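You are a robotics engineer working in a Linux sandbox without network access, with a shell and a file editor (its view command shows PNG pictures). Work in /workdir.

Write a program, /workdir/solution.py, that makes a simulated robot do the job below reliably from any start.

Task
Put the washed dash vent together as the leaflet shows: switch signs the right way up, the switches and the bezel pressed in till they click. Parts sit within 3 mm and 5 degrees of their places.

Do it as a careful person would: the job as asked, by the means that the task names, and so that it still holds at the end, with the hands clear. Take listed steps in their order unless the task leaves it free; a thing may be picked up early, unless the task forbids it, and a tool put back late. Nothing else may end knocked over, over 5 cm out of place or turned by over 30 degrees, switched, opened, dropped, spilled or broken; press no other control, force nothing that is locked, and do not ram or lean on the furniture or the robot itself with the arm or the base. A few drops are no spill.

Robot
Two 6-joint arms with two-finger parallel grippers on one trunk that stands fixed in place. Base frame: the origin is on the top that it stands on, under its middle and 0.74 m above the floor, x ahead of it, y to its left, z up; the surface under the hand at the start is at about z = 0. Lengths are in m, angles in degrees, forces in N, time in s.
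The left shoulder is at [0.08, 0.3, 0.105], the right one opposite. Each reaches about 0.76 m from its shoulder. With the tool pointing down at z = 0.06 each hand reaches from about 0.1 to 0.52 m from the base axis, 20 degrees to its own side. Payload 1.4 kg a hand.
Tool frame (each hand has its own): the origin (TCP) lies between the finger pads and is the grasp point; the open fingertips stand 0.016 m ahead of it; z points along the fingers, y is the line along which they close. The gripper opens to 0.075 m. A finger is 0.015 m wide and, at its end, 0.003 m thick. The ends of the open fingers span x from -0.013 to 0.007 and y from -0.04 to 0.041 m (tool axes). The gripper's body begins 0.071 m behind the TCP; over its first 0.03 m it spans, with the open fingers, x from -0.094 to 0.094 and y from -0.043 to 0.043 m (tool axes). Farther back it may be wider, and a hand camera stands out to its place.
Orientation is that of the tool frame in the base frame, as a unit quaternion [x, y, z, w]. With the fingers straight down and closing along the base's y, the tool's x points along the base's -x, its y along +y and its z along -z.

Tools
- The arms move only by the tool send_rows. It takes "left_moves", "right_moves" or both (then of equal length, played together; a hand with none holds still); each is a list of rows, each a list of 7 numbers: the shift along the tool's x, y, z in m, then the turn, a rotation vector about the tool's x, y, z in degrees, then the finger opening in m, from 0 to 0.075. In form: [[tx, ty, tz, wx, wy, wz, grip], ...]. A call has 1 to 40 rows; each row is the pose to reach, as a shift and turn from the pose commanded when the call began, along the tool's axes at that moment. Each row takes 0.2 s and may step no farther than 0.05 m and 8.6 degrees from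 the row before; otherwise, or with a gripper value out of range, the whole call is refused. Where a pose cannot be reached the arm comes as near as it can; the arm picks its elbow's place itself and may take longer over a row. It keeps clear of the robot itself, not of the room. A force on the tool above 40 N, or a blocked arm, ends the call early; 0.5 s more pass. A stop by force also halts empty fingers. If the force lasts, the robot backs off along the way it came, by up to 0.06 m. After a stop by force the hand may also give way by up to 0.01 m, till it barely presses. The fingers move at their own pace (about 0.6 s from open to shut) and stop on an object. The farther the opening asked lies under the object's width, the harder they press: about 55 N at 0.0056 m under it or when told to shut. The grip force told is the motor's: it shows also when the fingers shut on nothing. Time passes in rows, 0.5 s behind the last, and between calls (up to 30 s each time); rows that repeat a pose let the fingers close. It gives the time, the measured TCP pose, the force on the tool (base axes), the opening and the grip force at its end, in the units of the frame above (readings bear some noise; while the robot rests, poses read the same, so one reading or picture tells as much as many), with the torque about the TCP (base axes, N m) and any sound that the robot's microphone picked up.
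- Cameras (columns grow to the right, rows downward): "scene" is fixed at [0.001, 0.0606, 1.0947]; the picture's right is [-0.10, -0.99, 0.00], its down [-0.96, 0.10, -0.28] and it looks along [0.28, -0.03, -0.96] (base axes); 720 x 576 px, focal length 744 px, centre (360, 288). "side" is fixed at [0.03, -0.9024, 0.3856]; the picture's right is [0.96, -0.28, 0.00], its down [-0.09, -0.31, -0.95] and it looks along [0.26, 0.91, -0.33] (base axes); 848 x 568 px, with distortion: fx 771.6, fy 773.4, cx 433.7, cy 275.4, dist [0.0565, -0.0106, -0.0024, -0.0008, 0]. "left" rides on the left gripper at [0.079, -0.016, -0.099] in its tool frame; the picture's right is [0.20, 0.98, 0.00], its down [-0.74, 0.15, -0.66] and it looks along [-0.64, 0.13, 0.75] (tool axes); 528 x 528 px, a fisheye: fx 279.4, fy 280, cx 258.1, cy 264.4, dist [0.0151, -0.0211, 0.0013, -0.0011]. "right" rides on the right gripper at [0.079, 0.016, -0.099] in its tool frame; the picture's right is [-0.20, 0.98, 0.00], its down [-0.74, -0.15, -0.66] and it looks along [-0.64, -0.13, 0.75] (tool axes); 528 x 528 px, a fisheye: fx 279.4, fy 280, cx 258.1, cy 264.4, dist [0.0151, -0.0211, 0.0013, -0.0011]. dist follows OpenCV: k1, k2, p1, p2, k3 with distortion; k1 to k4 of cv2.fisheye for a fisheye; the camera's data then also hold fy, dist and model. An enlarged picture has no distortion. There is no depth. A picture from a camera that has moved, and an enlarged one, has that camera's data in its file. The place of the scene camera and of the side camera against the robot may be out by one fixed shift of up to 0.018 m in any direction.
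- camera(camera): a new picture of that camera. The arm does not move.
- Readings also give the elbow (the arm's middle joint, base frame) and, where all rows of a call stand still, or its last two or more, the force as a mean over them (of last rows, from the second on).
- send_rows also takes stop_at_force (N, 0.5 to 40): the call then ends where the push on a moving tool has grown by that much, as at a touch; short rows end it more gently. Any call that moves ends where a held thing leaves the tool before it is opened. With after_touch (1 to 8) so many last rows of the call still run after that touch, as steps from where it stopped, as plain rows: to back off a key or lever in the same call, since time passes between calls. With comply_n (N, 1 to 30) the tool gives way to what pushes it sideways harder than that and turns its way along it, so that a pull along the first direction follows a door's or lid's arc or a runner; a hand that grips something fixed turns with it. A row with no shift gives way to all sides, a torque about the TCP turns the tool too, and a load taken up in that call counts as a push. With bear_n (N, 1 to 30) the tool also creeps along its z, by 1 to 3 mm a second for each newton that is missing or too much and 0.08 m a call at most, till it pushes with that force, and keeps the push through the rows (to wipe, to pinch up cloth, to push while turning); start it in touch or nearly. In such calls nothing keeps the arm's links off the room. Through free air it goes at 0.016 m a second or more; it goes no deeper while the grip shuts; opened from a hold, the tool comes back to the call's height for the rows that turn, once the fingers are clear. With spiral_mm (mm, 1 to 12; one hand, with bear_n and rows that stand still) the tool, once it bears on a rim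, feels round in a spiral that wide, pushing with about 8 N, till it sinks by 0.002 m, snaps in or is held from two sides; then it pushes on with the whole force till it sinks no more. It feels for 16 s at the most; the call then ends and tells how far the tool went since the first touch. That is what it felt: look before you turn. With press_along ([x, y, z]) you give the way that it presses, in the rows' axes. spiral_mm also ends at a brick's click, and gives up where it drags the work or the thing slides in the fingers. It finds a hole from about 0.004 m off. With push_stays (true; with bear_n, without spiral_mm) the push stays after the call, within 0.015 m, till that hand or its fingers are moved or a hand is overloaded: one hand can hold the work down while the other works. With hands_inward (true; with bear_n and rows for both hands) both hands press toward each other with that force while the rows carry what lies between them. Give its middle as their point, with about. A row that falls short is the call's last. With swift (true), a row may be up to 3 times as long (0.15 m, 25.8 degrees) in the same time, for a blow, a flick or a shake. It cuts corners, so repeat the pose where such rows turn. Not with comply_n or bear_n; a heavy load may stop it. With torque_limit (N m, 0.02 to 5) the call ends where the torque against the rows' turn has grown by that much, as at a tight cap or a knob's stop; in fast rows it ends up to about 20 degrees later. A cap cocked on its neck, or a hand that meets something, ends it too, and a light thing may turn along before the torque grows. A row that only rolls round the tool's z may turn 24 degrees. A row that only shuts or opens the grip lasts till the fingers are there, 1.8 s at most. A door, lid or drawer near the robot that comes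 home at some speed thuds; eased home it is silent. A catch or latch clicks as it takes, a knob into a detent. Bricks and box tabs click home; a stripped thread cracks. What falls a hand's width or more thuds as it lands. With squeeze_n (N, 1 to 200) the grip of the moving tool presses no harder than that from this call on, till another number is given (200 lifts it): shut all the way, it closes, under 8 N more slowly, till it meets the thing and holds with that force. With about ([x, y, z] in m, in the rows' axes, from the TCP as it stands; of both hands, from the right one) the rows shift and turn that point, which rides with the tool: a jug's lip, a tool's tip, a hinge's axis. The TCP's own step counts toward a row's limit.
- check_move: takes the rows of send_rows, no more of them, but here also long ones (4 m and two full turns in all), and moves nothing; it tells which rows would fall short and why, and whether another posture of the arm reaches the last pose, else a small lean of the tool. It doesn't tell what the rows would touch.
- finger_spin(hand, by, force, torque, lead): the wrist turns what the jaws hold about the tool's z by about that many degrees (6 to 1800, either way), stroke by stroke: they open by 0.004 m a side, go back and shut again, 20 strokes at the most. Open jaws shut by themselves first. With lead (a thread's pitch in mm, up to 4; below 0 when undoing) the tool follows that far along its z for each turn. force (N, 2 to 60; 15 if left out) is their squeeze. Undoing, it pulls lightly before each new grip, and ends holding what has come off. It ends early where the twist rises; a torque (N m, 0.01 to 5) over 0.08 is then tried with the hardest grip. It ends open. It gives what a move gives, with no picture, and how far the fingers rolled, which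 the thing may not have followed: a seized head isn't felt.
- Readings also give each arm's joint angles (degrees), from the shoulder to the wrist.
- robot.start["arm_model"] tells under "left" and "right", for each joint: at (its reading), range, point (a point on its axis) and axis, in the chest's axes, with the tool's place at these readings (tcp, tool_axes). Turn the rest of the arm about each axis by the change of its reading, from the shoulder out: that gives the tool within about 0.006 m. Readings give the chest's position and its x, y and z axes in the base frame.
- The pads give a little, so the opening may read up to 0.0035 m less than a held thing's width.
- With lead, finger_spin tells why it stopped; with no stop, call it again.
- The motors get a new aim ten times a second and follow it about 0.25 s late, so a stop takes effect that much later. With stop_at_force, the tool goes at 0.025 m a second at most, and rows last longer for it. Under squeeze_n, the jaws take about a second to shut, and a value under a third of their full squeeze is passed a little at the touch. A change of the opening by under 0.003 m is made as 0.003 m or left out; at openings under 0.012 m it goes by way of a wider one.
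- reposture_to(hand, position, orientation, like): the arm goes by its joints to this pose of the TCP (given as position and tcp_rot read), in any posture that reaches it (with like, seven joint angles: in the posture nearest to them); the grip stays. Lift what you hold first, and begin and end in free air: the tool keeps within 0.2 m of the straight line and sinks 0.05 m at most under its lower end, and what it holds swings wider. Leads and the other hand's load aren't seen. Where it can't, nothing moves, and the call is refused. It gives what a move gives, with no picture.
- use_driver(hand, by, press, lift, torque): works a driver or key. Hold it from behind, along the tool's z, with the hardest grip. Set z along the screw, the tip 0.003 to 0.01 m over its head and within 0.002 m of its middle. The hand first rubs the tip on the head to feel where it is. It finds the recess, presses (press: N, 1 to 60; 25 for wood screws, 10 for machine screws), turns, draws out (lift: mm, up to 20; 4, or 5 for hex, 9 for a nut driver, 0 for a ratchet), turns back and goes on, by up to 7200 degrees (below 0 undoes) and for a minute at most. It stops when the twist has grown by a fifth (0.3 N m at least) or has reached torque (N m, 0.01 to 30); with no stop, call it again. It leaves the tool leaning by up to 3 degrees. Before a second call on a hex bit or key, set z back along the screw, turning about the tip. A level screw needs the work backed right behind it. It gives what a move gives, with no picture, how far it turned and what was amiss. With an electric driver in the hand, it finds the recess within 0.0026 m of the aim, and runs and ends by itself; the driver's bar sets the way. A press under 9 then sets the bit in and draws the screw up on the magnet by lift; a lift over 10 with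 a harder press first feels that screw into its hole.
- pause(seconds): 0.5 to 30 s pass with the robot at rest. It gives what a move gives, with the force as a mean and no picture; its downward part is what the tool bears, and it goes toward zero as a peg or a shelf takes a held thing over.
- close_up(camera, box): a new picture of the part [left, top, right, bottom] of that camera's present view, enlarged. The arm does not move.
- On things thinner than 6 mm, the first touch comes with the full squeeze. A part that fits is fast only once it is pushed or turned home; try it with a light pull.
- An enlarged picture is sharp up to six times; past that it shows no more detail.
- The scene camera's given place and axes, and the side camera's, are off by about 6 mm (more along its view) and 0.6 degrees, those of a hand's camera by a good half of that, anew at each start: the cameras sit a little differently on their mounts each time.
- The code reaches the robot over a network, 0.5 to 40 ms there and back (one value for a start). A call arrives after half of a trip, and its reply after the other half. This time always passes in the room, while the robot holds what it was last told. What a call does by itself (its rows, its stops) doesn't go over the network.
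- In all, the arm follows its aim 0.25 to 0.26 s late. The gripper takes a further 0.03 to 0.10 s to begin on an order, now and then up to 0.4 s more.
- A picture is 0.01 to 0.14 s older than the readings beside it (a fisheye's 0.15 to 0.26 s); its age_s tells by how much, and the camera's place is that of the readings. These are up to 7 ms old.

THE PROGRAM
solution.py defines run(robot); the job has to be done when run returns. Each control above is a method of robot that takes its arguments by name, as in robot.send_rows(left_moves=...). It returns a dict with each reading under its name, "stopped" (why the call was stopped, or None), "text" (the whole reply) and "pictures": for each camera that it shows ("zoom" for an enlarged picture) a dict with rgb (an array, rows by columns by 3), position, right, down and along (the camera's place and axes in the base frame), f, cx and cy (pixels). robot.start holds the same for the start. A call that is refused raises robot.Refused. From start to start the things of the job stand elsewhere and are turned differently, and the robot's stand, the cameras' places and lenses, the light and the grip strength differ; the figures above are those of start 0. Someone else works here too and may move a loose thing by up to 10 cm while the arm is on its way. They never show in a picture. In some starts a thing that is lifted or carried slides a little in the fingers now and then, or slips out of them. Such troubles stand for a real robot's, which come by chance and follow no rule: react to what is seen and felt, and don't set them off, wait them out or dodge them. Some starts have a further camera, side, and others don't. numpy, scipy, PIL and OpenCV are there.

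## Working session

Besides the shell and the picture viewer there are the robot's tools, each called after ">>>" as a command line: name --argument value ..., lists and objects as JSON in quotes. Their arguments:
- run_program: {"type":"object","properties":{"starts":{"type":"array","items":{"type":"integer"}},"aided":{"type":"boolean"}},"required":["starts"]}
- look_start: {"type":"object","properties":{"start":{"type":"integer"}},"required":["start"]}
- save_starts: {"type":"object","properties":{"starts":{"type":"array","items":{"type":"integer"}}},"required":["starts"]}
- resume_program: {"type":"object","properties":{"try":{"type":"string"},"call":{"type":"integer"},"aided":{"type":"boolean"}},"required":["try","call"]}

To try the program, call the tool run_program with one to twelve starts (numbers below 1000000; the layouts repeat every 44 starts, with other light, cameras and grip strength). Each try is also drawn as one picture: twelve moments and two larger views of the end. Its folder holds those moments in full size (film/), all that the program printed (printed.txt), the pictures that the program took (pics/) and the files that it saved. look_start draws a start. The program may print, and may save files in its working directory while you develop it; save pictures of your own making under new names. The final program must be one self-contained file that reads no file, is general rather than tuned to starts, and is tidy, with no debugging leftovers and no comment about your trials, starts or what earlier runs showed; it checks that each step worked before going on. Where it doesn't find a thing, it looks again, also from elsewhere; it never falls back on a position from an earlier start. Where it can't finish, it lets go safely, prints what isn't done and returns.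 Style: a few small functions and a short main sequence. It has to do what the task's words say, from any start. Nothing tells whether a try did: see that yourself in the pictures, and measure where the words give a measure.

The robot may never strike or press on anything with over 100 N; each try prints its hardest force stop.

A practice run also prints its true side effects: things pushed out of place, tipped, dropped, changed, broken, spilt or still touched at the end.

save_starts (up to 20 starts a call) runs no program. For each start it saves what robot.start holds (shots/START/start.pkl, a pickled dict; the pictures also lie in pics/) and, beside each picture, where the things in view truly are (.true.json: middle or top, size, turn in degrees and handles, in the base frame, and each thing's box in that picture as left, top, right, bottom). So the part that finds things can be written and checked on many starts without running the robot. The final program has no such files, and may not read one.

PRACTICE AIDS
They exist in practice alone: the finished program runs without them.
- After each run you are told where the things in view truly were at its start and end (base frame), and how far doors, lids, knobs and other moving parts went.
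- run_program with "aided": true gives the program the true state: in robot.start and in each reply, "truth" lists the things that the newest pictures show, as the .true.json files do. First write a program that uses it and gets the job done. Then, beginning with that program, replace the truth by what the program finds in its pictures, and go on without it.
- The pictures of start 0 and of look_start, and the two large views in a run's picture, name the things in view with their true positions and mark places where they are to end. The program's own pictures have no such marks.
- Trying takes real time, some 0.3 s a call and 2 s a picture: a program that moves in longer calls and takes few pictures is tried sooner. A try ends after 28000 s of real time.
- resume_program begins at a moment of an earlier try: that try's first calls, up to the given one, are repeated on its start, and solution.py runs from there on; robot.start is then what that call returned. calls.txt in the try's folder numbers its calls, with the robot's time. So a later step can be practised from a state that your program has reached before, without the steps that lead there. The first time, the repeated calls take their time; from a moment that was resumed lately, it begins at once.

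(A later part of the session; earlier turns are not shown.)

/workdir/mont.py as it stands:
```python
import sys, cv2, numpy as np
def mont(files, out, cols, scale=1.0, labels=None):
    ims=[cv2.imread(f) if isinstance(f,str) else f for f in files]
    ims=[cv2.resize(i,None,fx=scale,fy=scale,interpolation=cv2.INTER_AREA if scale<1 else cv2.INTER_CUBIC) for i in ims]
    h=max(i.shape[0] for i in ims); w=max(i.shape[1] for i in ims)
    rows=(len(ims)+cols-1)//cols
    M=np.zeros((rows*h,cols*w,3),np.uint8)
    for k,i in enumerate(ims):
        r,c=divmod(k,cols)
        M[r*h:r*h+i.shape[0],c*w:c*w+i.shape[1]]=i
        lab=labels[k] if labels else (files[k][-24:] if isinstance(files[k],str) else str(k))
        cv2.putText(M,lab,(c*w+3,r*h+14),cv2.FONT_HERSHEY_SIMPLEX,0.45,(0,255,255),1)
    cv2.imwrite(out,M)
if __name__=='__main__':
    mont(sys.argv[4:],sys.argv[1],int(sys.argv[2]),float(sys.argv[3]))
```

View /workdir/v/a.png

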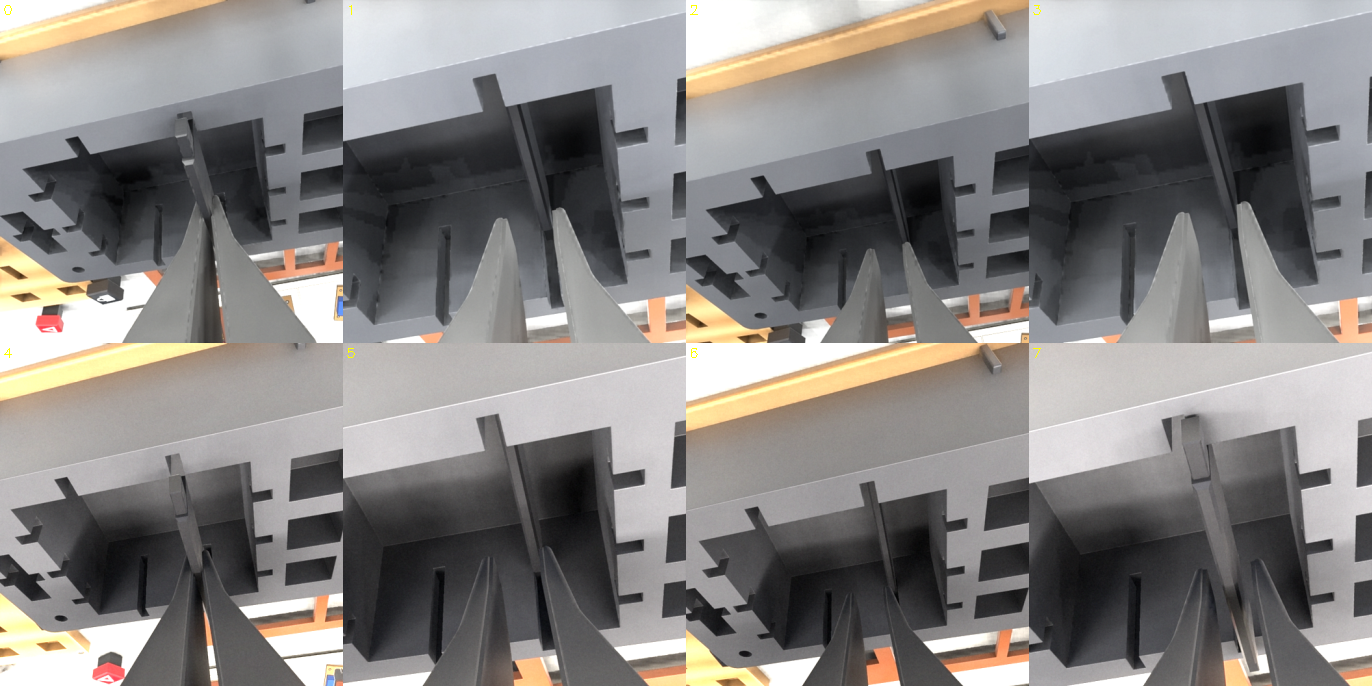

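```bash
cd /workdir; ls; wc -l src/*.py x_*.py lib.py; cat src/a_math.py src/b_shape.py src/c_parts.py
```

```text
base0.py
build.py
cal1.pkl
cal2.pkl
dev.py
lib.py
mont.py
par_fix.pkl
pics
runs
shots
solution.py
src
start0
t1.py
t10.py
t11.py
t12.py
t13.py
t14.py
t15.py
t16.py
t17.py
t18.py
t2.py
t3.py
t4.py
t5.py
t6.py
t7.py
t8.py
t9.py
v
x_cal.py
x_common.py
x_fr.py
x_turn.py
x_v1.py
x_v2.py
x_v3.py
   64 src/a_math.py
  116 src/b_shape.py
   86 src/c_parts.py
  162 src/d_vision.py
   55 src/e_kin.py
  165 src/f_arm.py
   25 src/g_ground.py
   42 x_cal.py
   35 x_common.py
   47 x_fr.py
   23 x_turn.py
   25 x_v1.py
   30 x_v2.py
   41 x_v3.py
   80 lib.py
  996 total
"""Assembles the dash vent as its leaflet shows.

Lengths are in mm and angles in degrees; a pose is a 4 x 4 matrix. Parts are found by fitting their
edges in pictures. The hand cameras guide every grasp and every placing, and check each result.
"""
import functools
import itertools

import cv2
import numpy as np
from numpy.linalg import inv, norm
from scipy.spatial import ConvexHull
from scipy.spatial.transform import Rotation


# ---------------------------------------------------------------- poses

def pose(place=(0, 0, 0), axes=np.eye(3)):
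    result = np.eye(4)
    result[:3, :3], result[:3, 3] = axes, place
    return result


def shift(x=0.0, y=0.0, z=0.0):
    return pose((x, y, z))


def twist(step):
    """The pose of a shift and a rotation vector."""
    return pose(step[:3], cv2.Rodrigues(np.radians(np.asarray(step[3:], float)))[0])


def turn(x=0.0, y=0.0, z=0.0):
    return twist((0, 0, 0, x, y, z))


def gap(start, end):
    """The shift and rotation vector from one pose to another, in the axes of the first."""
    step = inv(start) @ end
    return np.r_[step[:3, 3], Rotation.from_matrix(step[:3, :3]).as_rotvec(degrees=True)]


def place(frame, points):
    return np.asarray(points, float) @ frame[:3, :3].T + frame[:3, 3]


def heading(frame):
    return np.degrees(np.arctan2(frame[1, 0], frame[0, 0]))


def unit(vectors):
    return vectors / (norm(vectors, axis=-1, keepdims=True) + 1e-12)



def carry(frame):
    """The matrix that tells a small shift and turn in the axes of this pose."""
    back = frame[:3, :3].T
    lever = np.radians(np.cross(np.eye(3), frame[:3, 3])).T
    return np.block([[back, back @ lever], [np.zeros((3, 3)), back]])


def spread(*sizes):
    return np.diag(np.square(np.array(sizes, float)))

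# ---------------------------------------------------------------- shapes

class Block:
    """A convex solid."""

    def __init__(self, corners):
        hull = ConvexHull(corners)
        self.corners = hull.points[hull.vertices]
        self.planes = np.unique(hull.equations.round(5), axis=0)
        self.edges, self.rings = [], []
        for face, (simplex, others) in enumerate(zip(hull.simplices, hull.neighbors)):
            for skipped, other in enumerate(others):
                one, two = hull.equations[face, :3], hull.equations[other, :3]
                if other > face and one @ two < 0.9999:
                    self.edges.append((*hull.points[np.delete(simplex, skipped)], one, two))

    def depth(self, points):
        return -(points @ self.planes[:, :3].T + self.planes[:, 3]).max(axis=1)

    def hides(self, points, eye):
        start = points @ self.planes[:, :3].T + self.planes[:, 3] + 0.05
        slope = (eye - points) @ self.planes[:, :3].T + 1e-9
        crossing = -start / slope
        enter = np.where(slope < 0, crossing, 0).max(axis=1)
        return np.maximum(enter, 0) < np.where(slope > 0, crossing, 1).min(axis=1)


class Plate:
    """A flat top with holes, seen from above. Outlines are lists of (x, y)."""

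    def __init__(self, outline, holes, top, bottom):
        self.top, self.bottom, self.low = top, bottom, np.min(outline, axis=0) - 1
        self.corners = np.array([(x, y, z) for x, y in outline for z in (top, bottom)])
        self.solid = np.zeros(self.cell(np.max(outline, axis=0) + 1)[::-1], np.uint8)
        self.rings = [np.c_[ring, np.full(len(ring), top)] for ring in [outline] + holes]
        self.edges, up = [], np.array([0, 0, 1.0])
        for number, ring in enumerate([outline] + holes):
            cv2.fillPoly(self.solid, [self.cell(np.array(ring))], int(number == 0))
            self.edges += [(np.r_[a, top], np.r_[b, top], up, up) for a, b in zip(ring, np.roll(ring, -1, axis=0))]

    def cell(self, points):
        return np.round((points - self.low) * 4).astype(np.int32)

    def covers(self, points):
        column, row = np.clip(self.cell(points[:, :2]), 0, np.array(self.solid.shape[::-1]) - 1).T
        return self.solid[row, column] > 0

    def depth(self, points):
        return np.full(len(points), -1.0)

    def hides(self, points, eye):
        part = (self.top - points[:, 2]) / (eye[2] - points[:, 2] + 1e-9)
        return (points[:, 2] < self.top - 0.05) & self.covers(points + part[:, None] * (eye - points))


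class Shape:
    """Solids, with points spaced along their edges."""

    def __init__(self, *solids, spacing=1.0):
        self.solids, rows = solids, []
        self.corners = np.vstack([solid.corners for solid in solids])
        for solid in solids:
            for start, end, one, two in solid.edges:
                count = max(1, round(norm(end - start) / spacing))
                points = start + np.outer((np.arange(count) + 0.5) / count, end - start)
                for other in solids:
                    if other is not solid:
                        points = points[other.depth(points) < -0.02]
                rows += [np.r_[point, unit(end - start), one, two] for point in points]
        self.points, self.along, self.one, self.two = np.hsplit(np.array(rows), 4)
        self.sharp = (self.one * self.two).sum(axis=1) < 0.95
        self.sharp |= (self.one == self.two).all(axis=1)

    def hides(self, points, eye):
        return np.any([solid.hides(points, eye) for solid in self.solids], axis=0)

    def showing(self, eye):
        """Which edge points show from that place."""
        sight = unit(eye - self.points)
        one, two = (sight * self.one).sum(axis=1) > 0.02, (sight * self.two).sum(axis=1) > 0.02
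        seen = np.flatnonzero((one ^ two) | (one & two & self.sharp))
        return seen[~self.hides(self.points[seen], eye)]


def box(x, y, z):
    """Corners of a box; a side is given by its two ends or, about zero, by its length."""
    return np.array(list(itertools.product(*[(-s / 2, s / 2) if np.isscalar(s) else s for s in (x, y, z)])), float)


def oblong(x, y, size_x, size_y, radius=0.0):
    arc = np.radians(np.linspace(0, 90, 5 if radius else 1))
    ring = []
    for quarter, (sign_x, sign_y) in enumerate(((1, 1), (-1, 1), (-1, -1), (1, -1))):
        middle = np.array([x + sign_x * (size_x / 2 - radius), y + sign_y * (size_y / 2 - radius)])
        ring += [middle + radius * np.array([np.cos(a), np.sin(a)]) for a in arc + quarter * np.pi / 2]
    return ring


def circle(x, y, radius, sides=12):
    return [np.array([x + radius * np.cos(a), y + radius * np.sin(a)]) for a in np.arange(sides) * 2 * np.pi / sides]


def notched(x, y, size_x, size_y, notches_x, depth_x, notches_y, depth_y, width):
    """An oblong with notches that run out along x (at the given y) and along y (at the given x)."""
    ring = []
    for sign in (1, -1):
        for half, other, notches, depth, order in ((size_x / 2, size_y / 2, notches_x, depth_x, 1),
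                                                   (size_y / 2, size_x / 2, notches_y, depth_y, -1)):
            side = [(half, -other)]
            for at in notches:
                side += [(half, at - width / 2), (half + depth, at - width / 2),
                         (half + depth, at + width / 2), (half, at + width / 2)]
            ring += [np.array([x, y]) + sign * np.array((a, b) if order == 1 else (-b, a)) for a, b in side]
    return ring


# ---------------------------------------------------------------- the vent
# The work frame lies on the table under the housing's middle, with y along the housing.

TOP, RACK_TOP = 68.0, 12.0


def unseen(corners):
    block = Block(corners)
    block.edges = []
    return block


def housing_top():
    holes = [oblong(x, 0, 18, 22) for x in (-27, 0, 27)]
    for side in (1, -1):
        holes += [notched(0, side * 67, 76, 86, (-19, 19), 8, (-23, 0, 23), 7, 4.6),
                  notched(0, side * 131, 34, 11, (), 0, (0,), 5, 5.6),
                  circle(36, side * 131, 3.35), circle(-36, side * 131, 3.35)]
    return Plate(oblong(0, 0, 100, 294, 6), holes, TOP, 0)


def racks():
    pockets = [oblong(165, y, 19, 23) for y in (-327, -275, -223)] + [oblong(115, y, 26, 10.4) for y in (-300, -250)]
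    return [Plate(oblong(60, 275, 210, 116, 3), [oblong(x, 275, 5.4, 85.2) for x in (44, 108)], RACK_TOP, 0),
            Plate(oblong(69.8, -275, 244.4, 160, 3), pockets, RACK_TOP, 0)]


HOUSING = Shape(housing_top(), spacing=1.5)
RACKS = Shape(*racks(), spacing=2)
FIXTURES = Shape(*HOUSING.solids, *RACKS.solids, Plate(oblong(0, 0, 116, 339.6, 2), [], 7, 0),
                 unseen(box(99, 293, (0, TOP - 0.3))), unseen(box(50, 335, (0, 27))), spacing=2)



def bevelled(x, y, low, high, bevel):
    sizes = np.array([x, y, high - low]) - 2 * bevel * (1 - np.eye(3))
    return Block(np.vstack([box(*size) for size in sizes]) + (0, 0, (low + high) / 2))


def vane(length, height, span, *knob):
    """A vane along x, with its origin on the middle of its upper edge and a tab at each end."""
    return Shape(bevelled(length, 4, -height, 0, 0.9), Block(box(span, 3.6, (-12, -4))), *knob)


def drum(radius, length, sides):
    return Block([(x, y, z) for y in (-length / 2, length / 2) for x, z in circle(0, 0, radius, sides)])


def bezel():
    holes = [oblong(0, 0, 79.6, 27.5)]
    for side in (1, -1):
        holes += [oblong(0, side * 67, 73.4, 87.9), oblong(0, side * 131, 30.2, 12.6)]
    return Shape(Plate(oblong(0, 0, 110, 302, 8), holes, 0, -17), spacing=2)


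SHORT_VANE = vane(75, 23, 90)
LONG_VANE = vane(83.6, 25, 98)
SLIDER_VANE = vane(83.6, 25, 98, bevelled(21.6, 8, -7.5, 6.5, 1.1))
WHEEL = Shape(drum(14.8, 9, 24), drum(2.4, 19, 12), spacing=0.8)
SWITCH = Shape(Block(np.vstack([box(24, 26, (-12, -1.5)), box(22, 24, (-12, 0))])), Block(box(17.2, 21.2, (-27, -11))), spacing=0.8)
BEZEL = bezel()


# ---------------------------------------------------------------- the hand, in its tool frame

PINCH = 11.0    # parts are gripped this far ahead of the TCP, 5 mm short of the fingertips


def fingers(opening):
    """Both fingers, as blocks between sections (z, x from, x to, inner face, outer face)."""
    sections = (16, -4.8, 6.1, 0, 2.9), (-11.4, -25.5, 6.3, 0, 7.5), (-50, -61.7, 8, 3.2, 22.1)
    return [np.vstack([box((x0, x1), side * (opening / 2 + np.array([inner, outer])), (z, z))
                       for z, x0, x1, inner, outer in pair]) for side in (1, -1) for pair in zip(sections, sections[1:])]


def palm(opening):
    return box((-94, 14), 2 * max(45, opening / 2 + 28), (-95, -50))


@functools.cache
def hand_points(opening):
    """Points all over the fingers, the gripper's body and its camera."""
    fine = [Shape(Block(corners), spacing=2.5).points for corners in fingers(opening)]
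    body = [palm(opening), box((-100, -12), 60, (-150, -95)), box((74, 106), 66, (-126, -95)), box((-12, 80), 40, (-125, -108))]
    return np.vstack(fine + [Shape(Block(corners), spacing=10).points for corners in body])
```

```bash
cd /workdir; cat src/d_vision.py src/e_kin.py
```

```text
# ---------------------------------------------------------------- pictures and edge fitting

class Picture:
    """A picture with its lens. pose is the camera's, as the robot tells it."""

    def __init__(self, data):
        self.rgb = np.ascontiguousarray(data["rgb"][:, :, :3])
        self.pose = pose(np.array(data["position"]) * 1000, Rotation.from_matrix(
            np.array([data["right"], data["down"], data["along"]]).T).as_matrix())
        self.focal = np.array([data["f"], data.get("fy", data["f"])])
        self.centre = np.array([data["cx"], data["cy"]]) - 0.5
        self.size = np.array(self.rgb.shape[1::-1])
        self.fisheye = list(data["dist"]) if data.get("model") == "fisheye" else None
        self.tones = cv2.GaussianBlur(self.rgb.astype(np.float32) + 25, (0, 0), 0.7)
        self.blocked = np.zeros(self.rgb.shape[:2], np.uint8)

    def project(self, points):
        """Pixels of points that are given in the camera's frame."""
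        across, depth = points[..., :2], points[..., 2:]
        if self.fisheye is None:
            return self.centre + self.focal * across / np.maximum(depth, 1.0)
        radius = norm(across, axis=-1, keepdims=True) + 1e-9
        angle = np.arctan2(radius, depth)
        bent = angle * (1 + sum(k * angle ** (2 * i + 2) for i, k in enumerate(self.fisheye)))
        return self.centre + self.focal * across * bent / radius

    def inside(self, pixels, margin=3):
        within = ((pixels > margin) & (pixels < self.size - 1 - margin)).all(axis=-1)
        if self.fisheye is not None:
            within &= norm(pixels - self.centre, axis=-1) < self.focal[0] * 1.05
        column, row = np.moveaxis(np.clip(pixels, 0, self.size - 1).astype(int), -1, 0)
        return within & (self.blocked[row, column] == 0)

    def block(self, corners, margin):
        """Marks the pixels that a convex body hides; its corners are in the camera's frame, the margin in mm."""
        parts = np.linspace(0, 1, 6)[:, None, None, None]
        points = (corners[:, None] * parts + corners[None] * (1 - parts)).reshape(-1, 3)
        outline = cv2.convexHull(np.clip(self.project(points), -5000, 5000).round().astype(np.int32))
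        cv2.fillConvexPoly(self.blocked, outline, 1)
        cv2.polylines(self.blocked, [outline], True, 1, int(2 * margin * self.focal[0] / norm(corners.mean(axis=0))) + 3)

    def sample(self, pixels, image=None):
        pixels = pixels.astype(np.float32)
        return cv2.remap(self.tones if image is None else image, pixels[..., 0], pixels[..., 1],
                         cv2.INTER_LINEAR, borderMode=cv2.BORDER_REPLICATE)

    def edges_of(self, shape, frame, others=(), most=500):
        """Those edge points of a shape that show, with their pixels and the normals there.

        frame is the shape's pose in the camera's frame; others are (shape, frame) that may hide it.
        """
        seen = shape.showing(inv(frame)[:3, 3])
        points = place(frame, shape.points[seen])
        pixels = self.project(points)
        along = self.project(points + shape.along[seen] @ frame[:3, :3].T * 0.1) - pixels
        keep = self.inside(pixels) & (points[:, 2] > 10) & (norm(along, axis=1) > 0.02 * self.focal[0] / norm(points, axis=1))
        for other, other_frame in others:
            back = inv(other_frame)
            keep[keep] = ~other.hides(place(back, points[keep]), back[:3, 3])
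        keep = np.flatnonzero(keep)
        keep = keep[np.linspace(0, len(keep) - 1, min(most, len(keep))).astype(int)]
        return seen[keep], pixels[keep], unit(along[keep])[:, ::-1] * (1, -1)

    def crossings(self, pixels, normals, reach):
        """Offsets and strengths (0 to 1) of the picture's edges along each normal."""
        steps = np.arange(-reach - 2, reach + 3)
        line = pixels[:, None] + steps[None, :, None] * normals[:, None]
        beside = (normals[:, ::-1] * (1, -1))[:, None] * 1.2
        tones = self.sample(line) + self.sample(line + beside) + self.sample(line - beside)
        slope = norm(tones[:, 2:] - tones[:, :-2], axis=2) / 2
        before, here, after = slope[:, :-2], slope[:, 1:-1], slope[:, 2:]
        peak = (here > before) & (here >= after)
        offsets = steps[2:-2] + 0.5 * (before - after) / np.where(peak, before - 2 * here + after, -1)
        contrast = here / norm(tones[:, 2:-2], axis=2)
        return offsets, np.where(peak, contrast ** 2 / (contrast ** 2 + 0.015 ** 2), 0)


def enlarged(robot, camera, wide, points):
    """A new picture of that part of a camera's view which holds these points of its frame."""
    pixels = np.clip(wide.project(points), 0, wide.size)
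    share = np.clip(((pixels.max(axis=0) - pixels.min(axis=0)) / wide.size).max(), 1 / 6, 0.62 if wide.fisheye else 1)
    size = share * wide.size
    corner = np.clip((pixels.max(axis=0) + pixels.min(axis=0) - size) / 2, 0, wide.size - size)
    return Picture(robot.close_up(camera=camera, box=[int(v) for v in (*corner, *(corner + size))])["pictures"]["zoom"])


class Fit:
    """A shape's pose in the camera's frame, the share of its edges that were found, and how sure it is."""

    def __init__(self, frame, support=0.0, count=0, knowledge=np.zeros((6, 6))):
        self.frame, self.support, self.count, self.knowledge = frame, support, count, knowledge


def fit_edges(picture, shape, guess, doubt, others=(), reaches=(8, 4, 2), start=None):
    """Moves a shape from its guessed pose until its edges lie on those of the picture.

    doubt is the covariance of the guess, as shifts and turns in the shape's axes.
    """
    prior, frame = inv(doubt), guess if start is None else start
    for reach in reaches:
        seen, pixels, normals = picture.edges_of(shape, frame, others)
        if len(seen) < 12:
            return Fit(frame)
        offsets, strengths = picture.crossings(pixels, normals, reach + 1)
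        moved = np.array([((picture.project(place(frame @ twist(0.01 * step), shape.points[seen])) - pixels)
                           * normals).sum(axis=1) for step in np.eye(6)]).T / 0.01
        off, step = gap(guess, frame), np.zeros(6)
        for width in np.geomspace(reach * 0.6, max(reach * 0.2, 0.6), 6):
            errors = offsets - (moved @ step)[:, None]
            votes = strengths * np.exp(-0.5 * (errors / width) ** 2)
            best = np.arange(len(votes)), votes.argmax(axis=1)
            weights = votes[best] / (width ** 2 * max(1.0, len(seen) / 25))
            knowledge = moved.T @ (moved * weights[:, None])
            step += np.linalg.solve(knowledge + prior, moved.T @ (weights * errors[best]) - prior @ (off + step))
        frame = frame @ twist(step)
    support = (strengths * np.exp(-0.5 * errors ** 2)).max(axis=1).mean()
    return Fit(frame, support, len(seen), knowledge)


def edge_maps(picture, scale):
    """For eight directions, how strong an edge of the shrunk picture is at or beside each pixel."""
    if scale not in picture.__dict__.setdefault("maps", {}):
        small = cv2.resize(np.log(picture.tones), None, fx=1 / scale, fy=1 / scale, interpolation=cv2.INTER_AREA)
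        across, down = (cv2.Sobel(small, cv2.CV_32F, *order) / 8 for order in ((1, 0), (0, 1)))
        whole = (across ** 2 + down ** 2).mean(axis=2) + 1e-9
        maps = []
        for angle in np.arange(8) * np.pi / 8:
            part = ((across * np.cos(angle) + down * np.sin(angle)) ** 2).mean(axis=2)
            strength = (part / whole) ** 3 * part / (part + 0.02 ** 2)
            maps.append(cv2.GaussianBlur(strength, (0, 0), 0.8) - 0.5 * cv2.GaussianBlur(strength, (0, 0), 4))
        picture.maps[scale] = np.array(maps, np.float32)
    return picture.maps[scale]


def slide_over(picture, shape, guess, reach, others, scale):
    """Slides a shape's edges over the picture by up to reach pixels; gives the best (score, pose) pairs."""
    seen, pixels, normals = picture.edges_of(shape, guess, others, most=160)
    if len(seen) < 12:
        return []
    span = int(np.ceil(reach / scale))
    maps = np.pad(edge_maps(picture, scale), ((0, 0), (span + 1, span + 1), (span + 1, span + 1)))
    directions = np.round(np.arctan2(normals[:, 1], normals[:, 0]) / np.pi * 8).astype(int) % 8
    scores = sum(maps[direction, row + 1:row + 2 * span + 2, column + 1:column + 2 * span + 2] for direction, (column, row)
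                 in zip(directions, np.round((pixels + 0.5) / scale - 0.5).astype(int))) / len(seen)
    rows, columns = np.nonzero(scores == cv2.dilate(scores, np.ones((5, 5))))
    middle, found = place(guess, shape.points[seen].mean(axis=0)), []
    slope = np.array([picture.project(middle + step) - picture.project(middle) for step in np.eye(3)[:2]]).T
    for best in np.argsort(-scores[rows, columns])[:3]:
        moved = np.linalg.solve(slope, (np.array([columns[best], rows[best]]) - span) * scale)
        found.append((scores[rows[best], columns[best]], shift(*moved) @ guess))
    return found


def search_edges(picture, shape, guesses, reach, doubt, others=(), scale=3, tries=4):
    """The best fit of a shape near any of the guessed poses, which may be off by reach pixels."""
    found = [(score, frame, guess) for guess in guesses
             for score, frame in slide_over(picture, shape, guess, reach, others, scale)]
    found.sort(key=lambda item: -item[0])
    fits = [fit_edges(picture, shape, guess, doubt, others, (3 * scale, 2 * scale, 3, 2), frame)
            for _, frame, guess in found[:tries]]
    return max(fits, key=lambda fit: fit.support, default=Fit(guesses[0]))

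# ---------------------------------------------------------------- kinematics

class Chain:
    """An arm's six joints, from the robot's own model of it."""

    def __init__(self, model, chest):
        self.used = [i for i, (low, high) in enumerate(model["range"]) if high > low]
        self.at, self.limits = (np.array(model[key], float)[self.used] for key in ("at", "range"))
        self.points = place(chest, np.array(model["point"])[self.used] * 1000)
        self.axes = unit(np.array(model["axis"])[self.used] @ chest[:3, :3].T)
        axes = Rotation.from_matrix(np.array(model["tool_axes"]).T).as_matrix()
        self.tool = chest @ pose(np.array(model["tcp"]) * 1000, axes)

    def forward(self, joints):
        """The tool's pose, and a point on each joint's axis with that axis."""
        frame, points, axes = np.eye(4), np.empty((6, 3)), np.empty((6, 3))
        for i, angle in enumerate(np.radians(joints - self.at)):
            points[i], axes[i] = frame[:3, :3] @ self.points[i] + frame[:3, 3], frame[:3, :3] @ self.axes[i]
            turned = cv2.Rodrigues(self.axes[i] * angle)[0]
            frame = frame @ pose(self.points[i] - turned @ self.points[i], turned)
        return frame @ self.tool, points, axes

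    def slopes(self, joints):
        """The tool's pose, and how it moves along and about its own axes for a degree of each joint."""
        tool, points, axes = self.forward(joints)
        shifts = np.radians(np.cross(axes, tool[:3, 3] - points))
        return tool, np.vstack([(shifts @ tool[:3, :3]).T, (axes @ tool[:3, :3]).T])

    def solve(self, goal, joints):
        """The joint angles near the given ones that reach a pose, or None."""
        joints = np.array(joints, float)
        for _ in range(25):
            tool, slopes = self.slopes(joints)
            error = gap(tool, goal)
            if np.abs(error).max() < 0.005:
                joints[5] = (joints[5] + 180) % 360 - 180
                return joints
            step = np.linalg.solve(slopes.T @ slopes + 1e-4 * np.eye(6), slopes.T @ error)
            joints += step * min(1.0, 30 / np.abs(step).max())
        return None

    def room(self, joints):
        """How far the joints are from their ends."""
        return -180 if joints is None else min((joints - self.limits[:, 0]).min(), (self.limits[:, 1] - joints).min())


    def loads(self, joints):
        """The torque of the arm's own weight on each joint, in N m."""
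        tool, points, axes = self.forward(joints)
        centres = np.array([points[1:3].mean(axis=0), points[2:4].mean(axis=0), points[4], place(tool, (0, 0, -110))])
        carried = np.array([1, 2, 3, 5]) >= np.arange(6)[:, None]
        levers = centres[None, :, 0] * axes[:, 1:2] - centres[None, :, 1] * axes[:, :1] \
            - (points[:, 0] * axes[:, 1] - points[:, 1] * axes[:, 0])[:, None]
        return (levers * carried) @ np.array([1.5, 1.0, 0.5, 0.9]) * 0.00981
```

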